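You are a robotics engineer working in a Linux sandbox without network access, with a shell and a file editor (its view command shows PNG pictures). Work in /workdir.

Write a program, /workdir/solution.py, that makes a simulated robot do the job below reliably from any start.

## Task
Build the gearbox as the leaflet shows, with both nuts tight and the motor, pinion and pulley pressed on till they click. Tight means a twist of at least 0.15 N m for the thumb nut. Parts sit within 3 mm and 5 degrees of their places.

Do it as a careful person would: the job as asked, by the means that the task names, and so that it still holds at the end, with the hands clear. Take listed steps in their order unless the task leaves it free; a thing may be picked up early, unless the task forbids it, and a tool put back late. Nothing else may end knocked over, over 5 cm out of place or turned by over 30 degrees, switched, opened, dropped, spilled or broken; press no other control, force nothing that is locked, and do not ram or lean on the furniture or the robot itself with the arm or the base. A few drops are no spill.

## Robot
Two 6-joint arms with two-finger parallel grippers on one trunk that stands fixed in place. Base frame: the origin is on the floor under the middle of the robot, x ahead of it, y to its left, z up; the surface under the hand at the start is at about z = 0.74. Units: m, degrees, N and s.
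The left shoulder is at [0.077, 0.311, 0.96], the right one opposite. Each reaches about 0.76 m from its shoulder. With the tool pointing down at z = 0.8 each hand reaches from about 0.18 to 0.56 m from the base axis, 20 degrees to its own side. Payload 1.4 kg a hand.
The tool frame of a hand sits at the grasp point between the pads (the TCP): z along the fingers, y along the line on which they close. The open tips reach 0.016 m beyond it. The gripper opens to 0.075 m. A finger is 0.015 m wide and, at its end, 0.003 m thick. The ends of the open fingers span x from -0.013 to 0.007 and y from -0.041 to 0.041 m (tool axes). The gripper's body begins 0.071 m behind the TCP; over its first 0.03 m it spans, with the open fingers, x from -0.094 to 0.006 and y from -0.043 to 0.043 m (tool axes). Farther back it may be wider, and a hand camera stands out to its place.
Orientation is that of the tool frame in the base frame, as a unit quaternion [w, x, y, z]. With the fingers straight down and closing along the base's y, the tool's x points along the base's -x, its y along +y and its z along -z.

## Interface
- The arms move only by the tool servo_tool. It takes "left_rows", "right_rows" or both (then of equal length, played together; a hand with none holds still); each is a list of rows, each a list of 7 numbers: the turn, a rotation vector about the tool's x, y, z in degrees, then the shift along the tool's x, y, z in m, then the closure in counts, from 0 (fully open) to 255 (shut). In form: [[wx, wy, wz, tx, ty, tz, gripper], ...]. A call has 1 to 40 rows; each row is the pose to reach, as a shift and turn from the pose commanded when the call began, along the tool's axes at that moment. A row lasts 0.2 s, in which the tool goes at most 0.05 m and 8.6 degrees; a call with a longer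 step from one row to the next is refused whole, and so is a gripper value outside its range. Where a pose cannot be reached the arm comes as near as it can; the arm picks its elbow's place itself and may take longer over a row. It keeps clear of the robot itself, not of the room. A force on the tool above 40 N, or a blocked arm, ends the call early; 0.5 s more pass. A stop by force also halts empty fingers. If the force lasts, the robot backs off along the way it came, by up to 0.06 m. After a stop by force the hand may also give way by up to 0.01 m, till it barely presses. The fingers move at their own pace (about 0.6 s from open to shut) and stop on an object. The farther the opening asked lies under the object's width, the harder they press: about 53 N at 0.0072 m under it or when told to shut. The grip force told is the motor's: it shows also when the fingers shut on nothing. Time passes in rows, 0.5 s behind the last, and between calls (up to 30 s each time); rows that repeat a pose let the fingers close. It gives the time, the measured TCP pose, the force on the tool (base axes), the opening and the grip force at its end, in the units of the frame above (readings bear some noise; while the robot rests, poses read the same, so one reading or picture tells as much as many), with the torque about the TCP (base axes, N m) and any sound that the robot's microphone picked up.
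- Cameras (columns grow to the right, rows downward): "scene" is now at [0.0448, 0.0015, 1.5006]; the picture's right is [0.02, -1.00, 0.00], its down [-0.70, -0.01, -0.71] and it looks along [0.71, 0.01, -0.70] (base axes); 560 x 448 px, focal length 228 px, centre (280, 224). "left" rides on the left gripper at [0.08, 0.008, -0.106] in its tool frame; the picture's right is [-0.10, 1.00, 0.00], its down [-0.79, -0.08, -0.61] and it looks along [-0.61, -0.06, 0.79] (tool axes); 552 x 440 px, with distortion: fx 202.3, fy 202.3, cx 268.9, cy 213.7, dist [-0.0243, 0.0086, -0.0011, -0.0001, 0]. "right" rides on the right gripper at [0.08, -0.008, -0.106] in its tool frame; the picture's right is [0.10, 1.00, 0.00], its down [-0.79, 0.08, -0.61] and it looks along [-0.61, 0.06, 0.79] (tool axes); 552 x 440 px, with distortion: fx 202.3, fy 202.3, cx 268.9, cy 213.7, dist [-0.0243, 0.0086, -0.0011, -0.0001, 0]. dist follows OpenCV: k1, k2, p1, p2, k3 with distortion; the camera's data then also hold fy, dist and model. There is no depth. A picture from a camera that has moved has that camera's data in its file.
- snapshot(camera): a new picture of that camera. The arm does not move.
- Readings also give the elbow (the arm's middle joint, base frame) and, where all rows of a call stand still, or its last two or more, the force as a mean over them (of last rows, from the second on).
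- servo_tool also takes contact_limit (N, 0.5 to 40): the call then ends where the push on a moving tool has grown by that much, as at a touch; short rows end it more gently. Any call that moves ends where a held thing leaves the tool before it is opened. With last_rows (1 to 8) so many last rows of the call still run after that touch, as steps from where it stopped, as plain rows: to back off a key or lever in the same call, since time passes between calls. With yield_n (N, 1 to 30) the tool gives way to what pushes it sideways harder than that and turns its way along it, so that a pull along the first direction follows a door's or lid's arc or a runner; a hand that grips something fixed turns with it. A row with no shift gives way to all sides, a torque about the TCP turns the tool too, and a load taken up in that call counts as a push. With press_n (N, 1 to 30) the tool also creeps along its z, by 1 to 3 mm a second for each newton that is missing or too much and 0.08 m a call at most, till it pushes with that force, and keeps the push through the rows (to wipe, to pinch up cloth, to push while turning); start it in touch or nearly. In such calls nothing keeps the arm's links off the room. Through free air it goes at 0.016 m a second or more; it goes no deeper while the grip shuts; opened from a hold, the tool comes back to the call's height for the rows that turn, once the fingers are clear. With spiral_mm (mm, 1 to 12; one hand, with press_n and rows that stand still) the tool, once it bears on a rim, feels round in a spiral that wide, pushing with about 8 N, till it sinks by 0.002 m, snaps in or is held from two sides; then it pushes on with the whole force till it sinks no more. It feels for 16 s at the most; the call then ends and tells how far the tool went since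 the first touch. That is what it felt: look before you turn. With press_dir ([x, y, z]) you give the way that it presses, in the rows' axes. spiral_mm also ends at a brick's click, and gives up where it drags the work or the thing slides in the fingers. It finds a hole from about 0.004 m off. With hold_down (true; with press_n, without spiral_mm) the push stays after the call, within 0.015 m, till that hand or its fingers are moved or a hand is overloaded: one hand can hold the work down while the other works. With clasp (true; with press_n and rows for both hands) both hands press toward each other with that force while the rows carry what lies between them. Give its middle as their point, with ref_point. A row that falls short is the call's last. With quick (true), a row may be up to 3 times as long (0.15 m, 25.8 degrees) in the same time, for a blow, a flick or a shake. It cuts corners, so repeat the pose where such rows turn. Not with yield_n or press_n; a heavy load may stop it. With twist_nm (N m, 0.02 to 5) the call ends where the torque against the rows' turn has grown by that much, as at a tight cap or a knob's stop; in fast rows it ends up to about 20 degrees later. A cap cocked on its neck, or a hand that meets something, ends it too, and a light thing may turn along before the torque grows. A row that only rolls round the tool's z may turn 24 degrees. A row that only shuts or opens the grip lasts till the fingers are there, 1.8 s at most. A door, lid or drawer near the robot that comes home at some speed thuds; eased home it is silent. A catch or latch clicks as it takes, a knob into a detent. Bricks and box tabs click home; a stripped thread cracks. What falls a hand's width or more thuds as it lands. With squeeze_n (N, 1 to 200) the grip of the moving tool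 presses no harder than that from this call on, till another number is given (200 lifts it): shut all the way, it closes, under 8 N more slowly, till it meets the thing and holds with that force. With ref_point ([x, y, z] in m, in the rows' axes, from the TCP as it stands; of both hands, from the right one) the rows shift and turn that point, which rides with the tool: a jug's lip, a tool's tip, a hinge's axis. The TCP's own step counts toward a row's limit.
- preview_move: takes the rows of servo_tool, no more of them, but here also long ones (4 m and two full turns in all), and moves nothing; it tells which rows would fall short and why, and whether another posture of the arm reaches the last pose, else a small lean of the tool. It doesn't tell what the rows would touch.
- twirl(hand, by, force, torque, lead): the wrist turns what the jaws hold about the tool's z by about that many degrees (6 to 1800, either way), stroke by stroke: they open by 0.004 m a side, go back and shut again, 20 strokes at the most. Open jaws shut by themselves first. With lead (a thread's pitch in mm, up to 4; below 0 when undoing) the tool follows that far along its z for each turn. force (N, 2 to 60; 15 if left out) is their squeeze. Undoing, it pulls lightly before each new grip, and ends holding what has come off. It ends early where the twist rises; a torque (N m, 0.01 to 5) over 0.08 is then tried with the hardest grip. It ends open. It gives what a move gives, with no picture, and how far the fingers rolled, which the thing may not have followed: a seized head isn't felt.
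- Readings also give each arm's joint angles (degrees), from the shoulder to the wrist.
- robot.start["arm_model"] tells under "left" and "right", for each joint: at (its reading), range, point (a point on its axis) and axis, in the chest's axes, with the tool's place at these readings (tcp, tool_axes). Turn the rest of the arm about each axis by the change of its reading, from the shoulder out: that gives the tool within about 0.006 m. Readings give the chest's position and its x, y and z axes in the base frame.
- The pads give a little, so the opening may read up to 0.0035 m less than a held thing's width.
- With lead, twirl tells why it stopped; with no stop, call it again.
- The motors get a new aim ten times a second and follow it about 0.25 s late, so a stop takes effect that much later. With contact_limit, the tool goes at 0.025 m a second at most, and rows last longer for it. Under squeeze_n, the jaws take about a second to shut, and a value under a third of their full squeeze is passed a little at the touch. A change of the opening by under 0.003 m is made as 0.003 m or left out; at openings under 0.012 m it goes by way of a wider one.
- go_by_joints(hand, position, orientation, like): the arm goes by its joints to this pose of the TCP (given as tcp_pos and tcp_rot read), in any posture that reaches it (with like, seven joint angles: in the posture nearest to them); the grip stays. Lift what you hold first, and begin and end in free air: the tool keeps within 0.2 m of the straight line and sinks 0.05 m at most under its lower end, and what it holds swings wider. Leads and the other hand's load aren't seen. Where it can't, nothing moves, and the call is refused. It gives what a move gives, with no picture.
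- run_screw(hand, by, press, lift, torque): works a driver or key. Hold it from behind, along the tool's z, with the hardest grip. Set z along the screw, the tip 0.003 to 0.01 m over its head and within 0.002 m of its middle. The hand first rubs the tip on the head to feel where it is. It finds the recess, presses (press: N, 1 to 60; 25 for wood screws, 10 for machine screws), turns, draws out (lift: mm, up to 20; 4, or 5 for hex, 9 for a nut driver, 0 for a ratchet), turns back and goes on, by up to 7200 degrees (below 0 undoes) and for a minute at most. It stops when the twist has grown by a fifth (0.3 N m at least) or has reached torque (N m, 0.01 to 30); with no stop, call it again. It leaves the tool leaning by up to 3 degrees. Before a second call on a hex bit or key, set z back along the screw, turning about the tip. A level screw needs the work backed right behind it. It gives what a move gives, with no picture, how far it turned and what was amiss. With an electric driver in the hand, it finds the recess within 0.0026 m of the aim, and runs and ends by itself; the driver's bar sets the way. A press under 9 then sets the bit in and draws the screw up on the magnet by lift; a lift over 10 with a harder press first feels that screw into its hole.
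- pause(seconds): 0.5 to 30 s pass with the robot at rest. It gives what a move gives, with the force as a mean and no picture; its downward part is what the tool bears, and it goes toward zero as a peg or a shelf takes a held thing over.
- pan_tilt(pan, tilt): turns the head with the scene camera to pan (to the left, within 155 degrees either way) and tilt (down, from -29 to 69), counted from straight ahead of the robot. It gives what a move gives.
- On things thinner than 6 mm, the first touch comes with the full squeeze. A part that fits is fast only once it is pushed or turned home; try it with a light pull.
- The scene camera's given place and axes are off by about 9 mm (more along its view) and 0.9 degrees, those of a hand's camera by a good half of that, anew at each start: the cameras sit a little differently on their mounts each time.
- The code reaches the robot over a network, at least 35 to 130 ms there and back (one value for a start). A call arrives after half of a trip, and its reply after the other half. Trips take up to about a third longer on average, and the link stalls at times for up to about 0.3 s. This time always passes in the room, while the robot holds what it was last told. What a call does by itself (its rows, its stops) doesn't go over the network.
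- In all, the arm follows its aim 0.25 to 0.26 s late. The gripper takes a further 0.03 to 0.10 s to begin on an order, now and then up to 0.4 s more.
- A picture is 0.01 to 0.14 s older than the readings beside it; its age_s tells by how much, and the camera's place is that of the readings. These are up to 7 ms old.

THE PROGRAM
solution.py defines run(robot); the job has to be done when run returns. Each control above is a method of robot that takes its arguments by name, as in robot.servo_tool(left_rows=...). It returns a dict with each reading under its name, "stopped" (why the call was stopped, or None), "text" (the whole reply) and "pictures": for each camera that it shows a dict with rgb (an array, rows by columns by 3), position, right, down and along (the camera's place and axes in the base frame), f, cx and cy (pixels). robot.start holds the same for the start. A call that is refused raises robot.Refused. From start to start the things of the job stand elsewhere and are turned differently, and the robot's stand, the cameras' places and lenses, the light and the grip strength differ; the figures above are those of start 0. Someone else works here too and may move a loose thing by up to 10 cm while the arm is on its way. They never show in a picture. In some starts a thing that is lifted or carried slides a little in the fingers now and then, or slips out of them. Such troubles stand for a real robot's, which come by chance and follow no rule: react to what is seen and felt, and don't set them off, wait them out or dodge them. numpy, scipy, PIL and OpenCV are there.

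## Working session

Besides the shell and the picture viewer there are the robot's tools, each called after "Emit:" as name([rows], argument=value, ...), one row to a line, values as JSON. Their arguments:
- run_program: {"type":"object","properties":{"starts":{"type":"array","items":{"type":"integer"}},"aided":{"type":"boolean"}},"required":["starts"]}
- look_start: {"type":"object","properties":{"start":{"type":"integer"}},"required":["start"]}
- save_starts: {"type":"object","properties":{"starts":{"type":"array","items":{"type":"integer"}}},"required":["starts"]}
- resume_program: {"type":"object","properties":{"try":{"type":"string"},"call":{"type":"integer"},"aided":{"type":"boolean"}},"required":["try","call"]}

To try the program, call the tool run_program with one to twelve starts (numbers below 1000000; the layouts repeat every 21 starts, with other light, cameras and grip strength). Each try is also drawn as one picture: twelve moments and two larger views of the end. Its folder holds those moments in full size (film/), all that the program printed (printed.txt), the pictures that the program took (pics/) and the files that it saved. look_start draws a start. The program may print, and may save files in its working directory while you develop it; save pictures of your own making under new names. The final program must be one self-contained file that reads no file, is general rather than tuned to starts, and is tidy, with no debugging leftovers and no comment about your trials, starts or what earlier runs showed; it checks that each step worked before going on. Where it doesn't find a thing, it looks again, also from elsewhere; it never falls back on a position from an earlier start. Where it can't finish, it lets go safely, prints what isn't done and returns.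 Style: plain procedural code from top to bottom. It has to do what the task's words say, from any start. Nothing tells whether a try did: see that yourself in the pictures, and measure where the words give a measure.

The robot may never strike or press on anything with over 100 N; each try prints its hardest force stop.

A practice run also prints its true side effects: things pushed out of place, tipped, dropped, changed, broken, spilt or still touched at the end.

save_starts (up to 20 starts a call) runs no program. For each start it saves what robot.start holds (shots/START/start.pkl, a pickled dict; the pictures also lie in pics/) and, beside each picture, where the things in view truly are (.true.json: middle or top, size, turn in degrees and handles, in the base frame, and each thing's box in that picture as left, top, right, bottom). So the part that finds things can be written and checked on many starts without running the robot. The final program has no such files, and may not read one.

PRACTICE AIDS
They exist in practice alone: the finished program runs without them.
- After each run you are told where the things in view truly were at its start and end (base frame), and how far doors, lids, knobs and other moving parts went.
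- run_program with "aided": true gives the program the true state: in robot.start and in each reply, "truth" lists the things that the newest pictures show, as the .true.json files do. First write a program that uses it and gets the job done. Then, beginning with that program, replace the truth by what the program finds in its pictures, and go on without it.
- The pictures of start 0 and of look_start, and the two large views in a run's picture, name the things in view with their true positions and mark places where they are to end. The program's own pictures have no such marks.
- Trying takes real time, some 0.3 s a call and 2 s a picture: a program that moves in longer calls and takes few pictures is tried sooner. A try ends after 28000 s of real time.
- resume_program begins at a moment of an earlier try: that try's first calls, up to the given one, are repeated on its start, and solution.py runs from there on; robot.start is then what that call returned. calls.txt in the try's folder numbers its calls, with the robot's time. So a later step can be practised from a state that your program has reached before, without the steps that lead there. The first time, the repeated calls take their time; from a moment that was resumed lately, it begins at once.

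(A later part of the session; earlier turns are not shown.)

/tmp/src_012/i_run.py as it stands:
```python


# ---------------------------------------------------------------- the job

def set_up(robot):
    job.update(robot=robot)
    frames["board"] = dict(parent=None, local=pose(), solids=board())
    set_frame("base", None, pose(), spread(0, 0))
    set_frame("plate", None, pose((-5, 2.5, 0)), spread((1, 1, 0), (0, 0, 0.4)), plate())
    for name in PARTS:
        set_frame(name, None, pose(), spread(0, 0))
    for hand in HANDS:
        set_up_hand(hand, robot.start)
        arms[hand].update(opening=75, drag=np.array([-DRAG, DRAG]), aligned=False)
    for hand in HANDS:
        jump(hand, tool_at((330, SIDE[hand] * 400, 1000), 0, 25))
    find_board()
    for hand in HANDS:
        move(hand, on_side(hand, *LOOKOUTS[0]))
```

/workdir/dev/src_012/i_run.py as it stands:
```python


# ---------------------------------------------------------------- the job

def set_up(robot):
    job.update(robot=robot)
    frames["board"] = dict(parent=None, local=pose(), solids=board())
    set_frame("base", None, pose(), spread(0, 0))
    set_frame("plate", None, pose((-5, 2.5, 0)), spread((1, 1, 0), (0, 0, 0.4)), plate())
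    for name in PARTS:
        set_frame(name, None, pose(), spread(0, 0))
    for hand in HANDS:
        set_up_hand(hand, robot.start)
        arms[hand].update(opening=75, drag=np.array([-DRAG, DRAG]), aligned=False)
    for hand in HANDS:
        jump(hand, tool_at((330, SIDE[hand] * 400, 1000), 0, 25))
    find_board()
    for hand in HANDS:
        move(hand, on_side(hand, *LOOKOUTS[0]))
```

```bash
cd /workdir; cat src/f_plan.py
```

```text
# ---------------------------------------------------------------- planning

# The robot refuses to bring its arms much nearer to each other than this.
ARM_ROOM = 148


def hand_solids(hand, tool, opening):
    solids = [(hand, tool, shape) for shape in frames[hand]["solids"]]
    for side in (-1, 1):
        place = tool @ pose((0, side * opening / 2, 0))
        solids += [(hand, place, shape) for shape in frames[hand, side]["solids"]]
    return solids


def part_solids(name, place):
    return [(name, place, shape) for shape in SHAPES[name]]


def solids_at(hand, tool):
    """The hand and what it holds, with the tool at a pose."""
    solids = hand_solids(hand, tool, max(arms[hand]["gap"], arms[hand]["opening"]))
    for name in load_of(hand):
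        solids += part_solids(name, tool @ frames[name]["local"])
    return solids


def gap_between(place, shape, other_place, other):
    points = carried(inverse(other_place) @ place, shape["ribs"])
    return (points @ other["planes"][:, :3].T + other["planes"][:, 3]).max(1).min()


def clearance(moving, still, enough=10.0):
    """The least distance between two sets of solids, up to what is enough."""
    middles = np.array([carried(place, shape["middle"]) for _, place, shape in still])
    radii = np.array([shape["radius"] for _, _, shape in still])
    for _, place, shape in moving:
        apart = (carried(inverse(place), middles) @ shape["planes"][:, :3].T
                 + shape["planes"][:, 3]).max(1) - radii
        for i in np.flatnonzero(apart < enough):
            enough = min(enough, gap_between(place, shape, *still[i][1:]),
                         gap_between(*still[i][1:], place, shape))
    return enough


def clear_of(moving, still, distance):
    return clearance(moving, still, distance) >= distance


def above_board(solids):
    return [(name, place, shape) for name, place, shape in solids if shape["stuff"] not in ("board", "label")]


def posture(hand, tool):
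    return angles_for(hand, tool, np.radians([0, 30, 80, 35, 90, 0]))


def ease(hand, tool):
    """How many degrees the arm stays from its joints' ends and from full stretch at a pose."""
    angles, miss = posture(hand, tool)
    low, high = arms[hand]["limits"].T
    margins = np.degrees(np.minimum(angles - low, high - angles))
    return -90 if miss > 0.5 else min(margins[ELBOW] - 5, 4 * (margins.min() - 6))


def arm_gap(hand, tool, other_tool):
    """How near either forearm's middle line comes to the other arm's, with the tools at two poses."""
    forearms, wrists = [], []
    for side, place in ((hand, tool), (OTHER[hand], other_tool)):
        end, _, points = chain(side, posture(side, place)[0])
        forearms.append(np.linspace(points[ELBOW], points[3], 12))
        wrists.append(np.linspace([points[3], points[5]], [points[5], end[:3, 3]], 6).reshape(-1, 3))
    return min(cdist(forearms[0], np.r_[forearms[1], wrists[1]]).min(), cdist(wrists[0], forearms[1]).min())


def tool_with(point, place, heading, tilt, lean=0):
    """The tool's pose that has one of its points at a place."""
    return tool_at(place, heading, tilt, lean) @ pose(-point)


def grip_pose(name, heading, tilt):
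    """The tool's pose on an upright part, with the fingertips just short of its axis."""
    return tool_with(TIP, carried(yawed(heading), (-1.5, 0, PARTS[name]["low"])), heading, tilt)


def worth(hand, tool, opening, around):
    """How good a gripping pose is by its room and its reach."""
    reach = min(ease(hand, tool), ease(hand, lifted(tool, 40)))
    if reach <= 5:
        return -np.inf
    room = clearance(hand_solids(hand, tool, opening), around, 5)
    twist = abs(heading_of(tool) + SIDE[hand] * 25)
    return room + min(room, 2) + 3 * min(room, 0) + min(reach, 52) / 8 + min(reach, 35) / 10 - twist / 40


def sweep_of(hand, name, tilt):
    """The headings from which and to which a hand can turn a nut."""
    headings = [heading for heading in range(-90, 91, 5)
                if ease(hand, seat_of(name) @ grip_pose(name, heading, tilt)) > 25]
    return max(headings, default=0), min(headings, default=0)


def best_of(plans, least):
    value, plan = max(plans, key=lambda pair: pair[0])
    note('   plan value %.1f' % value)
    return plan if value > least else None


def can_lie(place, around):
    """Whether the bar has room at a pose; the leaflet stands behind the board."""
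    return (clear_of(part_solids("bridge", lifted(place, 2)), around, 1.5)
            and carried(place, corners_of("bridge"))[:, 0].max() < 175)


def plan_bridge_grip(asides, least):
    """The bar is taken across its width. For reach the hand stands askew and short of it, and the
    pads draw it round as they shut. The hand leans but little, or the bar would roll over."""
    here, plans, around = standing("bridge"), [], above_board(obstacles("bridge"))
    draws = (0, 0), (7, 7), (14, 6), (20, 2)
    for hand, lean, (skew, short), aside in product(HANDS, (0, 5, 10, 15), draws, asides):
        side = SIDE[hand]
        drawn = pose((-short, 0, 0)) @ yawed(side * skew)
        opening = 32 + 2 * (short + (aside + 16) * np.sin(np.radians(skew)))
        uneven = opening / 2 * np.sin(np.radians(lean))
        spot = 0, side * aside, max(PARTS["bridge"]["low"], 0.6 + uneven - here[2, 3])
        square = tool_with(TIP, spot, -90 * side, 48, side * lean)
        tools = [here @ drawn @ square] + [seat_of("bridge") @ square] * (aside < 30)
        reach = min(ease(hand, tool) for tool in tools)
        room = min(clearance(hand_solids(hand, *each), around, 2) for each in zip(tools, (opening, 32)))
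        value = min(reach, 24) + min(reach, 35) / 10 - lean ** 2 / 20 - skew / 8 - aside / 10 + 5 * room
        possible = reach > 0 and opening < 75 and spot[2] + uneven < 3.5
        plans.append((value if possible and (not skew or can_lie(here @ drawn, around)) else -np.inf,
                      dict(hand=hand, grip=drawn @ square, drawn=drawn, set_down=square, put=-90 * side,
                           opening=opening, above=40)))
    return best_of(plans, least)


def plan_grip(name):
    """The hand, its grip on an upright part, and its heading at the seat.

    The motor is taken by its flats, which squares it up between the pads."""
    if name == "bridge":
        return plan_bridge_grip((0, 25), 5)
    here, there, width = standing(name), seat_of(name), PARTS[name]["width"]
    around, plans = above_board(obstacles(name)), []
    for hand in HANDS:
        takes = puts = SIDE[hand] * np.arange(-100, 61, 10)
        if name == "motor":
            takes, puts = (0, 180), (-90, 90)
        for tilt in (26, 31, 36, 42, 48):
            at_start, take = max((worth(hand, here @ grip_pose(name, heading, tilt), width + 16, around),
                                  heading) for heading in takes)
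            at_seat, put = max((worth(hand, there @ grip_pose(name, heading, tilt), width + 5, around),
                                heading) for heading in puts)
            value = at_start + at_seat - tilt / (3 if name in PRESSED else 5)
            if name in NUTS:
                value -= np.diff(sweep_of(hand, name, tilt))[0] / 15
            plans.append((value, dict(hand=hand, grip=grip_pose(name, take, tilt), put=put, tilt=tilt,
                                      set_down=grip_pose(name, put, tilt), opening=width + 16,
                                      above=height_of(name) - PARTS[name]["low"] + 15)))
    return best_of(plans, -12)


def plan_rescue(name):
    """A grip on a part that lies badly, from which the wrist can turn it as far upright as may be."""
    if name == "bridge":
        return plan_bridge_grip((25, 50, 75), -20)
    place, around, others, plans = where(name), above_board(obstacles()), above_board(obstacles(name)), []
    corners, tipped = carried(place, corners_of(name)), tipping_of(place)
    gripped = min(SHAPES[name], key=lambda shape: abs(2 * shape["half"][1] - PARTS[name]["width"]))
    pad = carried(place, gripped["middle"])
    pad[2] = max(pad[2], corners[:, 2].min() + 9)
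    bearing, lying = np.degrees(np.arctan2(place[1, 2], place[0, 2])), 20 < tipped < 160
    either_way = name in EITHER_WAY or not lying
    for away in range(0, 360, 90 if 45 < tipped < 135 else 15):
        closing = yawed(bearing + away)[:3, 1]
        extent = (carried(place, gripped["corners"]) - pad) @ closing
        askew, top_ahead = lying * abs(np.sin(np.radians(away))), abs(away - 180) > 90
        if askew > 0.9:
            extent = (corners - pad) @ closing
        opening = min(np.ptp(extent) + 15, 75)
        for tilt in (52, 42, 30, 15, 0, -20, -35):
            turns = (55 - tilt) * (top_ahead or either_way), (42 + tilt) * (not top_ahead or either_way)
            gain = min(max(turns), tipped) * (1 - askew) - 30 * askew
            tool = tool_with(PAD, pad + closing * (extent.max() + extent.min()) / 2, bearing + away, tilt)
            for hand in HANDS:
                pinch = clearance(hand_solids(hand, tool, np.ptp(extent)), others, 0)
                value = worth(hand, tool, opening, around) + 3 * pinch + gain / 10 - abs(tilt - 25) / 40
                plans.append((value, dict(hand=hand, grip=inverse(standing(name)) @ tool, opening=opening,
                                          above=np.ptp(corners[:, 2]) + 15)))
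    return best_of(plans, -20)


def ways_to_put(hand, name):
    """Tool poses in which a held part touches the ground, those that leave it most upright first."""
    tool, local, choices = where(hand), frames[name]["local"], []
    for degrees in range(-111, 112, 3):
        rotation = (yawed(-heading_of(tool)) @ tool)[:3, :3] @ turn((0, np.radians(degrees), 0))
        tipped = tipping_of(rotation @ local[:3, :3])
        tipped = min(tipped, 180 - tipped) if name in EITHER_WAY else tipped
        place = resting(name, rotation @ local[:3, :3]) @ inverse(local)
        stays = tipped < steady_angle(name) or min(abs(tipped - rest) for rest in RESTS[name]) < 5
        short = 1.2 - clearance(hand_solids(hand, place, 20), obstacles()[:1], 1.2)
        if (stays or name.endswith("gear")) and short < 2.5:
            choices.append((max(tipped, 4) + abs(degrees) / 50 + 4 * short, lifted(place, short)))
    return [place for _, place in sorted(choices, key=lambda pair: pair[0])]


def plan_put_down(hand, name):
    """A tool pose that sets a held part down on a free spot before its seat.

    A part that cannot be stood up yet is laid with its top to the robot, for the next grip."""
    local, around = frames[name]["local"], above_board(obstacles())
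    spots = [spot for spot in grid((0, 0, 0), 100, 240, 40) if spot[0] < -50 or abs(spot[1]) > 130]
    for place in ways_to_put(hand, name):
        choices = []
        for heading in SIDE[hand] * np.arange(-150, 91, 15):
            for spot in spots:
                tool = pose(spot) @ yawed(heading) @ place
                away = np.hypot(3 * (spot[0] + 100), spot[1] - 0.7 * PARTS[name]["y"])
                choices.append((away / 50 + 5 * (tool @ local)[0, 2] + abs(heading) / 90, tool))
        for _, tool in sorted(choices, key=lambda pair: pair[0]):
            if (ease(hand, tool) > 25 and ease(hand, lifted(tool, 50)) > 15
                    and clear_of(part_solids(name, tool @ local), around, 25)
                    and clear_of(hand_solids(hand, tool, 60), around, 8)):
                return tool
    raise Failure(f"there is no room to put the {name} down")


def eye_at(hand, eye, heading, tilt):
    return tool_with(frames[hand + " camera"]["local"][:3, 3], eye, heading, tilt)


def plan_peek(target, bearing):
    """A hand and a pose from which its camera sees a point from near by."""
    around = obstacles()
    for rise in (70, 90, 115):
        eye = target + carried(yawed(bearing), (-rise, 0, rise))
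        for hand in sorted(HANDS, key=lambda hand: -SIDE[hand] * eye[1]):
            for tilt in (30, 42):
                tool = eye_at(hand, eye, bearing, tilt)
                if ease(hand, tool) > 15 and clear_of(hand_solids(hand, tool, 75), around, 18):
                    return hand, tool
    return None


def plan_watch(hand, name):
    """A pose from which a hand's camera will see the other hand bring a part onto its pin."""
    part, worker, side = PARTS[name], OTHER[hand], -SIDE[hand]
    entry = lifted(seat_of(name), part["entry"] - part["seat"])
    target = carried(entry, (0, SIDE[hand] * PILLAR if name == "bridge" else 0, 0))
    around, working, others, choices = obstacles(), [], [], []
    for place in (seat_of(name), lifted(entry, 25)):
        others.append(place @ arms[worker]["set_down"])
        working += hand_solids(worker, others[-1], part["width"] + 10) + part_solids(name, place)
    for bearing in range(10, 91, 10):
        apart = abs(side * bearing - arms[worker]["put"])
        for distance in (150, 180, 210, 250):
            for rise in (40, 70, 100):
                for aside in (-45, -32, -18, 0, 20):
                    cost = distance / 30 + abs(min(apart, 110) - 70) / 12 + rise / 40 + abs(aside + 25) / 40
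                    choices.append((cost, bearing, distance, rise, aside))
    for _, bearing, distance, rise, aside in sorted(choices):
        eye = target + carried(yawed(side * bearing), (-distance, 0, rise))
        tool = eye_at(hand, eye, side * (bearing + aside), 42)
        solids = hand_solids(hand, tool, 75)
        sight = unit(target + [(0, 0, 0), (0, 0, 15), (12, 0, 5), (-12, 0, 5), (0, 12, 5), (0, -12, 5)] - eye)
        if (np.isinf(cast(eye, sight, solids)[0]).all() and clear_of(solids, working, 28)
                and clear_of(solids, around, 18) and ease(hand, tool) > 5
                and all(arm_gap(hand, tool, other) > ARM_ROOM + 10 for other in others)):
            return tool
    return None
```

```bash
cd /workdir; cat src/g_skills.py src/h_parts.py
```

```text
# ---------------------------------------------------------------- looking and travelling

def match(view, hand, degrees, draw):
    """Fits a hand's picture under some doubt of its joints, beginning at a drawn guess.

    Returns the share of the bench's edges that show, or 0 if the fit is not to be believed.
    A hand's first picture has to fit its fingers too, as it tells how the camera sits."""
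    fingers = () if arms[hand]["aligned"] else ((hand, -1), (hand, 1))
    doubt(hand, np.repeat([0, np.radians(degrees), 6 * degrees], [6, 6, 3]))
    doubt(view["frame"], spread(3, 0.5) * degrees * bool(fingers))
    memory, (before, slopes) = remembered(), relative(hand, None)
    gain = belief["covariance"] @ slopes.T
    root = np.linalg.cholesky(slopes @ gain + np.diag(spread(0.3, 0.05) ** 2))
    guess = gain @ np.linalg.solve(root.T, draw)
    if fingers or degrees > 0.1:
        nudge(guess)
        guess += coarse_step(view, fingers)
        recall(memory)
    fit(view, guess)
    surprise = np.linalg.norm(np.linalg.solve(root, difference(where(hand), before)))
    believed = surprise < 4.5 and all(agreement([view], name)[0] > 0.5 for name in fingers)
    note_fit(hand, degrees, agreement([view], "board", "plate")[0], surprise, [agreement([view], name)[0] for name in fingers])
    return believed * agreement([view], "board", "plate")[0]


def look(hand):
    """Takes a picture with a hand's camera and corrects the filter by it.

    A picture that fits badly, as when the arm still sways, is taken again and fitted in more ways."""
    draws = np.r_[np.zeros((2, 6)), np.random.default_rng(0).normal(size=(6, 6))]
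    for least, doubts in ((0.62, [0.02]), (0.45, [0.02] + [0.5] * 5), (0.45, [1] * 8)):
        view, memory = make_view(hand, take_picture(hand)), remembered()
        best = 0, memory, {}
        for degrees, draw in zip(doubts, draws):
            share = match(view, hand, degrees, draw) if best[0] < 0.62 else 0
            if share > max(least, best[0] + 0.06):
                best = share, remembered(), dict(view)
            recall(memory)
        recall(best[1])
        view.update(best[2], sound=best[0] > 0)
        if view["sound"]:
            arms[hand]["aligned"] = True
            break
        note('   look failed', hand, doubts[-1])
        call("pause", seconds=0.5)
    view["eye"] = where(view["frame"])
    view["hands"] = [(name, place, dict(shape, stuff=shape["stuff"].replace("finger", "hand")))
                     for name, place, shape in scenery() if name in ARM_FRAMES]
    note_misses(hand, view)
    return view


def sound_looks(*hands):
    return [view for view in map(look, hands) if view["sound"]]


def refit(views, name, step, sigmas):
    """The share of a part's edges that show if pictures are fitted again after a step, and that state."""
    memory = remembered()
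    nudge(step)
    doubt(name, sigmas / 4)
    for view in views:
        fit(view)
    outcome = agreement(views, name)[0], remembered()
    recall(memory)
    return outcome


def confirm(name, sigmas, *hands):
    """Looks whether a part is where it is thought to be, or off by about the sigmas.

    Gives 1 if the pictures bear out its place, -1 if they speak against it, else 0. Little shows
    of a slide of the bar along itself, so such slides are tried one by one."""
    views = sound_looks(*hands)
    if not views:
        raise Failure("the pictures do not match the bench")
    share, count = agreement(views, name)
    if count < 10:
        return 0
    if share < 0.7:
        slides = (-6, -3, 3, 6) if name == "bridge" else ()
        steps = [likeliest_step(views, name, sigmas)]
        steps += [step_of(name, np.r_[slide * frames[name]["local"][:3, 1], 0, 0, 0]) for slide in slides]
        outcomes = [refit(views, name, step, sigmas) for step in steps]
        note('   refit', hands, name, '%.2f' % share, count, [('%.2f' % s, (m[0][name]["local"][:3, 3] - frames[name]["local"][:3, 3]).round(1).tolist()) for s, m in outcomes])
        better, state = max(outcomes, key=lambda pair: pair[0])
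        if better > max(0.55, share + 0.2):
            recall(state)
            return 1
    return 1 if share > 0.35 else -1


def on_side(hand, x, y, z, heading, tilt):
    """A tool pose that is given for the left hand and mirrored for the right."""
    return tool_at((x, SIDE[hand] * y, z), SIDE[hand] * heading, tilt)


def crossing(hand, start, goal):
    """Poses from one to another: on a straight line if the joints allow it, else by the joints."""
    shares = np.linspace(0, 1, int(row_count(start, goal, 29, 6.5)) + 2)
    line = [between(start, goal, share) for share in shares]
    if all(ease(hand, tool) > -10 for tool in line):
        return line
    first, last = (within_limits(hand, posture(hand, tool)[0]) + joint_errors(hand) for tool in (start, goal))
    return [where("base") @ forward(hand, first + share * (last - first))[0] for share in shares]


def route(hand, goal):
    """Waypoints up, across as low as is safe, and down to a pose; if need be after a step aside."""
    here, other_tool = where(hand), where(OTHER[hand])
    other, gap = solids_at(OTHER[hand], other_tool), arm_gap(hand, here, other_tool)
    around, room = obstacles() + other, min(ARM_ROOM, gap - 2)
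    for aside, extra in product((0, 70) if gap > ARM_ROOM else (70, 0), range(0, 100, 12)):
        start = pose((0, SIDE[hand] * aside, 0)) @ here
        height = max(start[2, 3], goal[2, 3] + 8) + extra
        across = crossing(hand, lifted(start, height - start[2, 3]), lifted(goal, height - goal[2, 3]))
        across = [between(here, start, share) for share in (0.3, 0.6, 1) if aside] + across
        down = [between(across[-1], goal, share) for share in (0.5, 1)]
        if (all(clear_of(solids_at(hand, tool), around, 14) for tool in across)
                and all(clear_of(solids_at(hand, tool), other, 14) for tool in down)
                and all(arm_gap(hand, tool, other_tool) > room for tool in across + down)):
            return *across, goal
    return None


def regain_aim(hand):
    """After a stop the arm's aim is unknown; a short move by the joints sets it anew."""
    if arms[hand]["adrift"]:
        play(hand, led(hand, joint_path(hand, [lifted(where(hand), 12)], 10)))
        with suppress(Failure):
            jump(hand, lifted(forward(hand, arms[hand]["angles"])[0], 15))


def travel(hand, goal, make_way=True):
    """Goes to a pose; the other hand, if it is empty, gets out of the way."""
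    regain_aim(hand)
    waypoints = route(hand, goal)
    if waypoints is None and make_way and not load_of(OTHER[hand]):
        park(OTHER[hand])
        waypoints = route(hand, goal)
    if waypoints is None:
        raise Failure(f"the way of the {hand} hand is blocked")
    move(hand, *waypoints)


def park(hand):
    travel(hand, on_side(hand, -170, 330, 140, -25, 25), False)


def settle(hand, goal, above, across, upright, tries):
    """Comes down to a pose again and again, each time aiming off by the last miss.

    Friction repeats itself only when every joint arrives from the same side."""
    arm, point = arms[hand], frames[load_of(hand)[0]]["local"] if load_of(hand) else pose(TIP)
    angles = angles_for(hand, goal)[0]
    rise = angles_for(hand, above)[0] - angles
    away = rise + 2.2 * DRAG * np.sign(rise)
    edge = np.where(rise > 0, *arm["drag"])
    lead = arm["aim"] - arm["angles"]
    aim = angles + np.where(np.abs(lead - edge) < 0.6 * DRAG, lead, edge)
    for attempt in range(tries):
        miss = difference(goal @ point, where(hand) @ point)
        note('   settle', miss[:3], np.degrees(miss[3:]))
        if np.hypot(*miss[:2]) < across and abs(miss[2]) < upright and np.linalg.norm(miss[3:]) < 0.04:
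            return
        if attempt and np.linalg.norm(miss[:3]) > 18:
            raise Failure(f"the {hand} hand is held up")
        if not play(hand, [aim + share * away for share in (1, 1, 0.5, 0.2, 0)]):
            raise Failure(f"the {hand} arm was stopped ({job['reply']['stopped']})")
        aim = aim + (angles - arm["angles"]) * (1 if attempt < 1 else 0.7)


def lower(hand, depth):
    """Goes on down from a settled pose, with the joints' lead unchanged."""
    arm, start = arms[hand], where(hand)
    depths = np.linspace(0, depth, int(abs(depth) / 2) + 2)[1:]
    play(hand, [arm["aim"] + angles_for(hand, lifted(start, -d))[0] - arm["angles"] for d in depths])


# Poses from which the board is searched: x, y, z, heading and tilt.
LOOKOUTS = [(-130, 190, 130, -10, 22), (25, 170, 125, 25, 30), (-20, 170, 130, -55, 28),
            (-130, 90, 130, 15, 15), (60, 110, 125, -75, 35), (-60, 130, 150, 50, 20)]

# Large parts are sought first, so that a small one is not taken for a piece of a large one.
SEARCH_ORDER = ("bridge", "red gear", "blue gear", "yellow gear", "pulley", "white gear",
                "first nut", "first sleeve", "second nut", "second sleeve", "motor", "pinion",
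                "long spacer", "short spacer")


def inspect(name, earlier_views=()):
    """Looks from near by and from several sides at a part, to see just where and how it rests."""
    middle, views = middle_of(name, where(name)), []
    for bearing in (-70, 70, 0, -35, 35):
        target = middle - (0, bearing * (name == "bridge"), 0)
        peek = plan_peek(target, bearing) if len(views) < 3 else None
        if peek:
            arms[peek[0]]["opening"] = 75
            travel(*peek)
            views += sound_looks(peek[0])
    views += earlier_views
    if not views:
        return
    lose(name)
    spots, memory = ground(name), remembered()
    found = seek(views, name, spots[np.hypot(*(spots - middle).T[:2]) < 45], RESTS[name])
    choices = [(0.45, memory)]
    for score, place in found:
        turns = range(0, 180, 30) if name == "motor" and tipping_of(place) < 1 else [0]
        for degrees in turns if score > found[0][0] - 0.15 else ():
            share = try_place(views[:4], name, place @ yawed(degrees))
            note('   try', name, '%.2f %.2f' % (score, share), 'tip %.0f yaw %.0f' % (tipping_of(where(name)), heading_of(where(name))), middle_of(name, where(name)), truth(name))
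            choices.append((score + 0.6 * share, remembered()))
            recall(memory)
    recall(max(choices, key=lambda pair: pair[0])[1])
    note('inspect', name, len(views), known(name), middle_of(name, where(name)), 'tip %.0f yaw %.0f' % (tipping_of(where(name)), heading_of(where(name))), truth(name))


def survey(undisturbed=False):
    """Seeks the parts whose places are not known, from more places as long as one is missing."""
    views = []
    for number, lookout in enumerate(LOOKOUTS):
        for hand in HANDS:
            arms[hand]["opening"] = 75
            travel(hand, on_side(hand, *lookout))
            views += sound_looks(hand)
        for name in [name for name in SEARCH_ORDER if number and not known(name)]:
            score, place = seek(views, name, ground(name), (0,) if undisturbed else RESTS[name])[0]
            if score > (0.27 if undisturbed and number < 3 and name != "motor" else 0.15):
                put_in_mind(name, place)
                if not undisturbed:
                    inspect(name, views[::-1])
        if all(map(known, PARTS)):
            return


# ---------------------------------------------------------------- handling parts

MOVED = spread((6, 6, 0), 0)
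SLID = spread((4, 0.3, 4), (0.5, 10, 0.5))
ROLLED = spread((4, 0.4, 4), 4)


def take_hold(hand, name):
    """Tells the filter that the part now rides between the pads."""
    arms[hand]["held gap"], place = arms[hand]["gap"], where(name)
    if name == "bridge":
        frames[name]["local"] = place @ arms[hand]["drawn"]
        attach(name, hand)
        local = frames[name]["local"]
        set_frame(name, hand, pose((0, -middle_of(name, local)[1], 0)) @ local, ROLLED)
        return
    if tipped_over(name):
        attach(name, hand)
        doubt(name, spread((1, 2, 1), 2))
        return
    frames[name].update(parent=None, local=place @ yawed(heading_of(where(hand)) - heading_of(place)))
    attach(name, hand)
    local = frames[name]["local"]
    doubt(name, spread((0.4, 2, 0.4), (2, 1, 2)))
    axis = unit(local[:3, 2] * (1, 0, 1))
    square = pose(local[:3, 3] * (1, 0, 1), turn(np.cross(local[:3, 2], axis)) @ local[:3, :3])
    constrain(name, hand, square, spread((np.inf, 0.15, np.inf), (0.4, np.inf, 0.4)))


def tool_over(hand, name, height):
    """The tool's pose that holds a part upright over its seat, with its foot at a height."""
    goal = lifted(seat_of(name), height - PARTS[name]["seat"])
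    return goal @ yawed(0 if name == "bridge" else arms[hand]["put"]) @ inverse(frames[name]["local"])


def foot_height(name):
    """The height of the highest point of a part's underside."""
    corners = corners_of(name)
    return carried(where(name, "plate"), corners[corners[:, 2] == 0])[:, 2].max()


def on_its_pin(name):
    return np.hypot(*offset_of(name)[:2]) < 5 and foot_height(name) < PARTS[name]["entry"] - 2.5


def seated(name):
    return on_its_pin(name) and foot_height(name) < PARTS[name]["seat"] + 1.8


def go_and_watch(hand):
    """Sends a hand to its watching pose, if it is not there and the way is free."""
    goal = arms[hand]["watch"]
    arms[hand]["opening"] = 75
    note('   watch', None if goal is None else (goal[:3, 3], heading_of(goal)))
    if goal is not None and row_count(where(hand), goal, 25, 10) > 1 and route(hand, goal):
        travel(hand, goal, False)
        look(hand)


def let_go(hand):
    arm = arms[hand]
    for name in load_of(hand):
        attach(name, None)
        doubt(name, spread((0.5, 0.5, 2), 1))
    set_opening(hand, arm["gap"] + 10)
    move(hand, drawn_back(where(hand), min(arm["above"] + 3, 35)), step=10)


def check_place(hand, name):
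    """Makes sure that a part lies before the fingers. If it was missed at this very place and
    then found there again, it only shows badly."""
    part = PARTS[name]
    if confirm(name, MOVED, hand) < 0 and np.linalg.norm(where(name)[:3, 3] - part["missed at"]) > 4:
        part["missed at"] = where(name)[:3, 3]
        lose(name)
        raise Failure(f"the {name} is not where it was")


def fetch(name, plan):
    """Takes hold of a part as planned, and returns the hand."""
    if plan is None:
        raise Failure(f"there is no way to take hold of the {name}")
    hand, grip, above, to_fit = plan["hand"], plan["grip"], plan["above"], "put" in plan
    note('=====', name, hand, 'tilt %.0f' % (180 - tipping_of(grip)), heading_of(grip), plan.get("put"), to_fit)
    arm = arms[hand]
    arm.update(plan)
    travel(hand, drawn_back(standing(name) @ grip, above))
    if to_fit:
        arms[OTHER[hand]]["watch"] = plan_watch(OTHER[hand], name)
        go_and_watch(OTHER[hand])
    check_place(hand, name)
    move(hand, drawn_back(standing(name) @ grip, above - 7), standing(name) @ grip, step=10)
    check_place(hand, name)
    goal = standing(name) @ grip
    settle(hand, goal, drawn_back(goal, 6), 2, 1.4, 5)
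    too_high = where(hand)[2, 3] - goal[2, 3]
    if too_high > 1.2:
        lower(hand, too_high)
    note('pick', where(name)[:3, 3], 'off', where(hand)[:3, 3] - (standing(name) @ grip)[:3, 3])
    set_opening(hand, 0, squeeze_n=200)
    note('gap', arm["gap"], job["reply"][hand + "_finger_force"])
    PARTS[name].update(tried=True, fast=PARTS[name]["fast"] and seated(name))
    too_wide = arm["gap"] - PARTS[name]["width"] + 1.5
    if to_fit and name == "motor" and too_wide > 1.5:
        let_go(hand)
        if too_wide > 4:
            put_in_mind(name, standing(name) @ yawed(90))
        else:
            inspect(name)
        raise Failure("the motor was not caught by its flats")
    if arm["gap"] < 4 or (to_fit and abs(too_wide) > 3.5):
        lose(name)
        raise Failure(f"the fingers missed the {name}")
    take_hold(hand, name)
    return hand


def lift(hand, name):
    """Lifts a held part. Near its pin it may be fast, so there it is tried with a light pull first."""
    start = where(hand)
    if np.hypot(*offset_of(name)[:2]) < 12:
        move(hand, lifted(start, 11), step=5)
        if where(hand)[2, 3] < start[2, 3] + 4:
            move(hand, start, step=5)
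            let_go(hand)
            inspect(name)
            raise Failure(f"the {name} is fast on its pin")
    move(hand, lifted(start, 22), step=10)


def put_down(hand, name):
    """Sets a held part down on a free spot, turned as far upright as the wrist allows."""
    goal = plan_put_down(hand, name)
    lift(hand, name)
    note('put down', goal[:3, 3], heading_of(goal), 'tilt %.0f' % (180 - tipping_of(goal)), tipping_of(goal @ frames[name]["local"]))
    travel(hand, lifted(goal, 16))
    look(hand)
    settle(hand, lifted(goal, 3), lifted(goal, 9), 3, 1.5, 3)
    lower(hand, where(hand)[2, 3] - goal[2, 3] + 0.5)
    arms[hand]["above"] = 35
    let_go(hand)
    inspect(name)


def check_hold(hand, name):
    """Sees with both cameras where the part sits in the fingers."""
    doubt(name, ROLLED / 2 if name == "bridge" else SLID / 10)
    confirm(name, ROLLED if name == "bridge" else SLID, hand, OTHER[hand])
    note_held(hand, name, [agreement([v], name) for v in job["views"][-2:]])


def bear_down(hand, name, height, newtons):
    """The aim that presses a part down when its foot is at a height."""
    angles = angles_for(hand, tool_over(hand, name, height))[0]
    return angles + arms[hand]["drag"].mean(0) + strain(hand, angles, seat_of(name)[:3, 3], newtons)


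def wiggle(hand, name, radius, degrees):
    """Presses a part lightly on what it rests on and moves it round in small circles."""
    arm, tool, foot = arms[hand], where(hand), where(name)[:3, 3]
    middle = bear_down(hand, name, foot[2] - 1, 3.5)
    aims = []
    for angle in np.arange(12) * np.pi / 3:
        shift = pose((radius * np.cos(angle), radius * np.sin(angle), 0))
        moved = shift @ yawed_about(foot, degrees * np.sin(1.5 * angle)) @ tool
        aims.append(middle + angles_for(hand, moved)[0] - arm["angles"])
    play(hand, aims + [middle])
    note_status('wiggle', hand, name)


def enter(hand, name):
    """Carries a part to its pin and threads it on."""
    entry = PARTS[name]["entry"]
    lift(hand, name)
    if name == "bridge":
        confirm(name, ROLLED, hand)
    for _ in range(3):
        travel(hand, tool_over(hand, name, entry + 7))
        go_and_watch(OTHER[hand])
        for _ in range(2 if name == "bridge" else 1):
            check_hold(hand, name)
            settle(hand, tool_over(hand, name, entry + 4), tool_over(hand, name, entry + 10), 0.9, 2, 3)
        lower(hand, where(name)[2, 3] - entry + 4)
        note_status('down', hand, name)
        for radius in (1.5, 2, 2.7):
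            if on_its_pin(name):
                return
            if radius > 1.5:
                check_hold(hand, name)
            wiggle(hand, name, radius, radius / 2 * (name in ("motor", "bridge")))
        if on_its_pin(name):
            return
    raise Failure(f"the {name} does not go on")


def press(hand, name):
    """Presses a part harder and harder till it clicks.

    The arm gives up the last forces after a moment, so those calls ease off before they end."""
    height = PARTS[name]["seat"]
    park(OTHER[hand])
    for newtons in (9, 14, 19, 24, 31, 38):
        forces = [newtons] * 2 if newtons < 25 else [22, *[newtons] * 5, 14]
        play(hand, [bear_down(hand, name, height, force) for force in forces], quick=newtons > 25)
        note_status('press %d' % newtons, hand, name)
        if PARTS[name]["fast"]:
            return
        if np.linalg.norm(offset_of(name)) > 6 + newtons / 3:
            play(hand, [bear_down(hand, name, PARTS[name]["entry"] + 10, 0)])
            raise Failure(f"the {name} gives way sideways")


def seat(hand, name):
    """Slides a part down its pin, and presses it home if it has to click."""
    part = PARTS[name]
    heights = np.linspace(where(name)[2, 3], part["seat"], int(abs(offset_of(name)[2]) / 4) + 2)[1:]
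    path = [angles_for(hand, tool_over(hand, name, height))[0] for height in heights]
    play(hand, led(hand, path, 2) + [bear_down(hand, name, part["seat"], 3)])
    note_status('seat', hand, name)
    for degrees in (4, 8, 0):
        if name in PRESSED and not part["fast"] and offset_of(name)[2] < 4:
            press(hand, name)
        play(hand, [bear_down(hand, name, part["seat"], 0.8)] * 2)
        go_and_watch(OTHER[hand])
        check_hold(hand, name)
        if (part["fast"] if name in PRESSED else seated(name)) or not degrees:
            return
        wiggle(hand, name, 2.5 if name == "bridge" else 1, degrees if name.endswith("gear") else 0.5)


def swing(hand, name, tool, heading, newtons=0, **options):
    """Turns a tool pose about a nut's axis to a heading, pressing down along the axis.

    Returns whether the fingers slipped round the nut."""
    axis, path = seat_of(name)[:3, 3], [arms[hand]["angles"]]
    degrees = heading - heading_of(tool)
    for angle in np.linspace(0, degrees, int(abs(degrees) / 7.5) + 2)[1:]:
        path.append(angles_for(hand, yawed_about(axis, angle) @ tool, path[-1])[0])
    forces = newtons * np.minimum(np.arange(len(path) - 1)[::-1] / 3, 1)
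    aims = [aim + strain(hand, angles, axis, force)
            for aim, angles, force in zip(led(hand, path[1:]), path[1:], forces)]
    if not play(hand, aims, **options) and not slipped():
        raise Failure(f"the {hand} arm was stopped at the {name}")
    return slipped()


def tighten(hand, name, degrees):
    """Turns a nut on in small steps under a hard grip. Returns whether the wrist felt it go tight.

    The joints' friction shows in the twist, so it has to be well above what the nut needs."""
    set_opening(hand, 0, squeeze_n=200)
    arm, tool, axis = arms[hand], where(hand), seat_of(name)[:3, 3]
    lead, angles, twists = arm["aim"] - arm["angles"], arm["angles"], [0] * 10
    for angle in range(4, degrees + 1, 4):
        before, angles = angles, angles_for(hand, yawed_about(axis, -angle) @ tool, angles)[0]
        lead = np.clip(lead + 6 * (angles - before), *arm["drag"])
        if not play(hand, [angles + lead]) and not slipped():
            raise Failure(f"the {hand} arm was stopped at the {name}")
        note_status('tighten %d head %.1f' % (angle, heading_of(where(hand))), hand, name)
        twists.append(job["reply"][hand + "_moment"][2])
        if np.mean(twists[-3:]) > 0.45 or np.mean(twists[-10:]) > 0.32:
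            return True
    return False


def catch_thread(hand, name, start, end):
    """Turns a nut back under a light push, so that it drops into the thread, and then on."""
    swing(hand, name, where(hand), start, 2.5, squeeze_n=14)
    swing(hand, name, where(hand), end, 3.5)
    confirm(name, SLID / 4, hand)
    note_status('first turn %d %d' % (start, end), hand, name)
    if foot_height(name) > PARTS[name]["entry"] - 2 or np.hypot(*offset_of(name)[:2]) > 8:
        raise Failure(f"the {name} has not caught the thread")


def screw_on(hand, name):
    """Runs a nut down stroke by stroke under a light grip, which slips once it is down."""
    part, tilt, stuck = PARTS[name], arms[hand]["tilt"], False
    park(OTHER[hand])
    start, end = sweep_of(hand, name, tilt)
    if offset_of(name)[2] > 3:
        catch_thread(hand, name, start, end)
    height = where(name, "plate")[2, 3]
    set_frame(name, "plate", pose((0, part["y"], height)), spread((0.3, 0.3, 1), 0.5))
    for stroke in range(30):
        set_opening(hand, 42)
        if confirm(name, spread((0.5, 0.5, 2), 0), hand) < 0 and not stroke:
            lose(name)
            raise Failure(f"the {name} has come off")
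        note('     open', stroke, offset_of(name), truth(name))
        swing(hand, name, standing(name) @ grip_pose(name, heading_of(where(hand)), tilt), start)
        if stuck or offset_of(name)[2] < 0.3 or stroke * (start - end) > 8 * 360:
            part["fast"], stuck = tighten(hand, name, start - end), False
            if part["fast"]:
                return
        else:
            set_opening(hand, 0, squeeze_n=14)
            stuck = swing(hand, name, where(hand), end, 3.5 if stroke < 3 else 0)
            note_status('turned', hand, name)
        sunk = np.clip(offset_of(name)[2], 0, PITCH * (start - end) / 360)
        frames[name]["local"] = lifted(frames[name]["local"], -sunk)
        doubt(name, spread((0, 0, 0.3), 0))
    raise Failure(f"the {name} does not get tight")
```

```bash
cd /workdir; cat src/i_run.py src/d_motion.py
```

```text
# ---------------------------------------------------------------- the job

def set_up(robot):
    """Starts the filter, finds the board and the parts, and notes the pegs that they stand on."""
    job.update(robot=robot)
    frames["board"] = dict(parent=None, local=pose(), solids=board())
    frames["pegs"] = dict(parent=None, local=pose(), solids=[])
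    for name in ("base", "earlier camera", *PARTS):
        set_frame(name, None, pose(), spread(0, 0))
    set_frame("plate", None, pose((-5, 2.5, 0)), spread((1, 1, 0), (0, 0, 0.4)), plate())
    for part in PARTS.values():
        part.update({"tried": False, "fast": False, "missed at": np.inf})
    for hand in HANDS:
        set_up_hand(hand, robot.start)
        arms[hand].update(opening=75, drag=np.array([-DRAG, DRAG]), aligned=False)
    for hand in HANDS:
        jump(hand, tool_at((330, SIDE[hand] * 400, 1000), 0, 25))
    find_board()
    for hand in HANDS:
        move(hand, on_side(hand, *LOOKOUTS[0]))


def add_pegs():
    """The parts are served on pegs, which stay behind."""
    for name in PARTS:
        if known(name) and name not in ("bridge", "motor"):
            x, y, z = where(name)[:3, 3]
            frames["pegs"]["solids"].append(prism(circle(2.5, 8) + (x, y), z, min(z + 9, 14), "wood", ""))


def free_hands():
    """Leaves a held part on its pin, or else on a free spot."""
    for hand in HANDS:
        for name in load_of(hand):
            if not on_its_pin(name):
                put_down(hand, name)
        if arms[hand]["opening"] == 0:
            let_go(hand)


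def done(name):
    return known(name) and seated(name) and (PARTS[name]["fast"] or name not in PRESSED + NUTS)


def fit_part(name):
    """One go at a part, from whatever state it is in."""
    free_hands()
    if not known(name):
        survey()
    if not known(name):
        raise Failure(f"the {name} is not to be seen")
    if done(name):
        return
    plan = None if tipped_over(name) else plan_grip(name)
    if plan is None:
        put_down(fetch(name, plan_rescue(name)), name)
        return
    hand = fetch(name, plan)
    if not on_its_pin(name):
        enter(hand, name)
    if name in NUTS:
        screw_on(hand, name)
    else:
        seat(hand, name)
    let_go(hand)
    seen = confirm(name, spread(2, 3), hand, OTHER[hand])
    note('LEFT', name, seen, offset_of(name), lean_of(name), 'fast', PARTS[name]["fast"], truth(name))
    if seen < 0 and not PARTS[name]["fast"]:
        inspect(name)


def build(name):
    """Fits a part, starting over where a step fails. Returns whether it is done."""
    for _ in range(12):
        try:
            fit_part(name)
            if done(name):
                return True
        except (Failure, ValueError) as failure:
            print(f"At the {name}: {failure}.")
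            note('FAILURE', failure, '' if isinstance(failure, Failure) else _tb.format_exc())
    return False


def sink_till_touch(hand):
    solids = solids_at(hand, where(hand))
    lowest = min(carried(place, shape["corners"])[:, 2].min() for _, place, shape in solids)
    play(hand, led(hand, joint_path(hand, [lifted(where(hand), -lowest)], 10)), contact_limit=6)


def finish():
    """Lets go of what is held, if need be right below the hand, and takes the hands away."""
    try:
        free_hands()
    except Failure as failure:
        print(f"At the end: {failure}.")
    for hand in HANDS:
        try:
            if arms[hand]["opening"] == 0:
                sink_till_touch(hand)
                let_go(hand)
            park(hand)
        except Failure as failure:
            print(f"At the end: {failure}.")


def run(robot):
    try:
        set_up(robot)
    except Failure as failure:
        print(f"Nothing is built: {failure}.")
        return
    left_to_do = list(PARTS)
    try:
        survey(undisturbed=True)
        add_pegs()
        inspect("motor")
    except Failure as failure:
        print(f"At the survey: {failure}.")
    while left_to_do and build(left_to_do[0]):
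        left_to_do.pop(0)
    finish()
    print("Not done: " + ", ".join(left_to_do) + "." if left_to_do else "The gearbox is built.")


# ---------------------------------------------------------------- moving

class Failure(Exception):
    """A step that did not work out."""


job = {}
DRAG = np.radians([0.3, 0.8, 0.7, 0.5, 0.35, 0.25])
FASTEST = np.radians([7, 7, 8, 12, 12, 12])
STIFFNESS = np.array([80, 80, 80, 10, 10, 10])


def call(name, **arguments):
    try:
        reply = getattr(job["robot"], name)(**arguments)
    except job["robot"].Refused as refusal:
        raise Failure(f"{name} was refused ({refusal})") from refusal
    for hand in HANDS:
        read_arm(hand, reply)
    job["reply"] = reply
    for held in load_of("left") + load_of("right"):
        PARTS[held]["fast"] |= held in PRESSED and "snap" in str(reply.get("heard"))
    return reply


def slipped():
    return "left the tool" in str(job["reply"]["stopped"])


def take_picture(camera):
    return job["robot"].snapshot(camera=camera)["pictures"][camera]


def tool_at(place, heading, tilt, lean=0):
    """A tool pose: fingers down, tilted towards the heading and leant round it."""
    rotation = Rotation.from_euler("ZXY", (heading, lean, 180 - tilt), degrees=True)
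    return pose(place, rotation.as_matrix())


def lifted(place, height):
    return pose(UP * height) @ place


def drawn_back(tool, distance):
    """Like lifted, but in the plane of the pads."""
    return pose(distance * unit(UP - tool[2, 1] * tool[:3, 1])) @ tool


def angles_for(hand, goal, near=None):
    """The joint readings at which the tool truly stands at a bench pose, and the miss."""
    near = arms[hand]["angles"] if near is None else near
    errors = joint_errors(hand)
    angles, miss = backward(hand, pose(-tool_shift(hand)) @ where(None, "base") @ goal, near + errors)
    return angles - errors, miss


def jump(hand, goal):
    """Goes by the joints to a pose in the base frame; the aim is known exactly after it."""
    arm = arms[hand]
    angles = backward(hand, goal, arm["angles"])[0]
    call("go_by_joints", hand=hand, position=(goal[:3, 3] / 1000).tolist(),
         orientation=np.roll(Rotation.from_matrix(goal[:3, :3]).as_quat(), 1).tolist(),
         like=np.degrees(np.insert(angles, 2, 0)).tolist())
    arm.update(aim=angles, adrift=False)


def between(start, end, share):
    rotation = turn(share * turn_vector(end @ inverse(start))) @ start[:3, :3]
    return pose(start[:3, 3] + share * (end[:3, 3] - start[:3, 3]), rotation)


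def row_count(start, end, step, degrees):
    return max(np.linalg.norm(end[:3, 3] - start[:3, 3]) / step,
               np.degrees(np.linalg.norm(turn_vector(end @ inverse(start)))) / degrees)


def play(hand, aims, **options):
    """Sends joint aims as rows. Returns whether they all ran."""
    arm, stride = arms[hand], 3 if options.get("quick") else 1
    poses = [forward(hand, arm["aim"])[0]]
    for aim in aims:
        start, end = poses[-1], forward(hand, aim)[0]
        count = int(row_count(start, end, 48, 8.3) / stride) + 1
        poses += [between(start, end, (i + 1) / count) for i in range(count)]
    closure = float(np.clip(255 * (1 - arm["opening"] / 75), 0, 255))
    for first in range(0, len(poses) - 1, 40):
        steps = [inverse(poses[first]) @ place for place in poses[first + 1:first + 41]]
        rows = [[*np.degrees(turn_vector(s)).tolist(), *(s[:3, 3] / 1000).tolist(), closure]
                for s in steps]
        reply = call("servo_tool", **{hand + "_rows": rows}, **options)
        ran = not reply["stopped"] and "out of reach" not in reply["text"]
        arm.update(aim=aims[-1] if ran else arm["angles"], adrift=arm["adrift"] or not ran)
        for name in load_of(hand):
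            if arm["gap"] < 0.6 * arm["held gap"] or slipped():
                lose(name)
                raise Failure(f"the {name} has slipped out")
        if not ran:
            return False
    return True


def led(hand, path, gain=6):
    """Aims that lead a joint path by the friction's dead band, in each joint's direction."""
    arm, aims = arms[hand], []
    lead = arm["aim"] - arm["angles"]
    for before, angles in zip([arm["angles"]] + path, path):
        lead = np.clip(lead + gain * (angles - before), *arm["drag"])
        aims.append(angles + lead)
    return aims


def learn_drag(hand, before, planned):
    """Joints that have just moved show where their dead band ends."""
    arm = arms[hand]
    lead, moved = arm["aim"] - arm["angles"], arm["angles"] - before
    for side, sign in enumerate((-1, 1)):
        edge = arm["drag"][side]
        slid = (sign * moved > np.radians(0.15)) & (np.abs(planned - edge) < 0.1 * DRAG)
        edge += 0.4 * np.clip(lead - edge, -DRAG, DRAG) * (slid | (sign * (lead - edge) > 0))
    middle, half = arm["drag"].mean(0), np.diff(arm["drag"], axis=0)[0] / 2
    half = np.clip(half, 0.6 * DRAG, 1.8 * DRAG)
    arm["drag"] = np.array([middle - half, middle + half])


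def strain(hand, angles, point, newtons):
    """The lead that makes the soft joints press down at a bench point.

    A hard push is slanted along the fingers, which spares the weak wrist."""
    base = where(None, "base")
    tool, twists = forward(hand, angles + joint_errors(hand))
    for slant in np.linspace(0, 0.36, 7):
        force = newtons / 1000 * (slant * unit(tool[:3, 2] * (1, 1, 0)) - base[:3, 2])
        lead = np.r_[force, np.cross(carried(base, point), force)] @ twists / STIFFNESS
        if np.abs(lead[3:]).max() < np.radians(8.5):
            break
    return lead


def within_limits(hand, angles):
    low, high = arms[hand]["limits"].T
    return np.clip(angles, low + 0.04, high - 0.04)


def joint_path(hand, waypoints, step):
    """Joint readings along straight stretches through bench poses, easing in and out."""
    path, start = [arms[hand]["angles"]] * 4, where(hand)
    for goal in waypoints:
        count = int(row_count(start, goal, step, step / 4.5)) + 1
        for number in range(count):
            angles = angles_for(hand, between(start, goal, (number + 1) / count), path[-1])[0]
            pieces = int(np.abs((angles - path[-1]) / FASTEST).max()) + 1
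            path += list(np.linspace(path[-1], angles, pieces + 1)[1:])
        start = goal
    path = within_limits(hand, path + path[-1:] * 4)
    return [np.average(path[i:i + 5], 0, (1, 2, 3, 2, 1)) for i in range(len(path) - 4)]


def move(hand, *waypoints, step=30):
    """Moves through free air."""
    arm = arms[hand]
    path = joint_path(hand, waypoints, step)
    aims = led(hand, path)
    before = ([arm["angles"]] + path)[max(0, len(path) - 4)]
    if not play(hand, aims):
        raise Failure(f"the {hand} arm was stopped ({job['reply']['stopped']})")
    if not arm["adrift"]:
        learn_drag(hand, before, aims[-1] - path[-1])


def set_opening(hand, opening, **options):
    arms[hand]["opening"] = opening
    play(hand, [arms[hand]["aim"]] * 2, **options)
```

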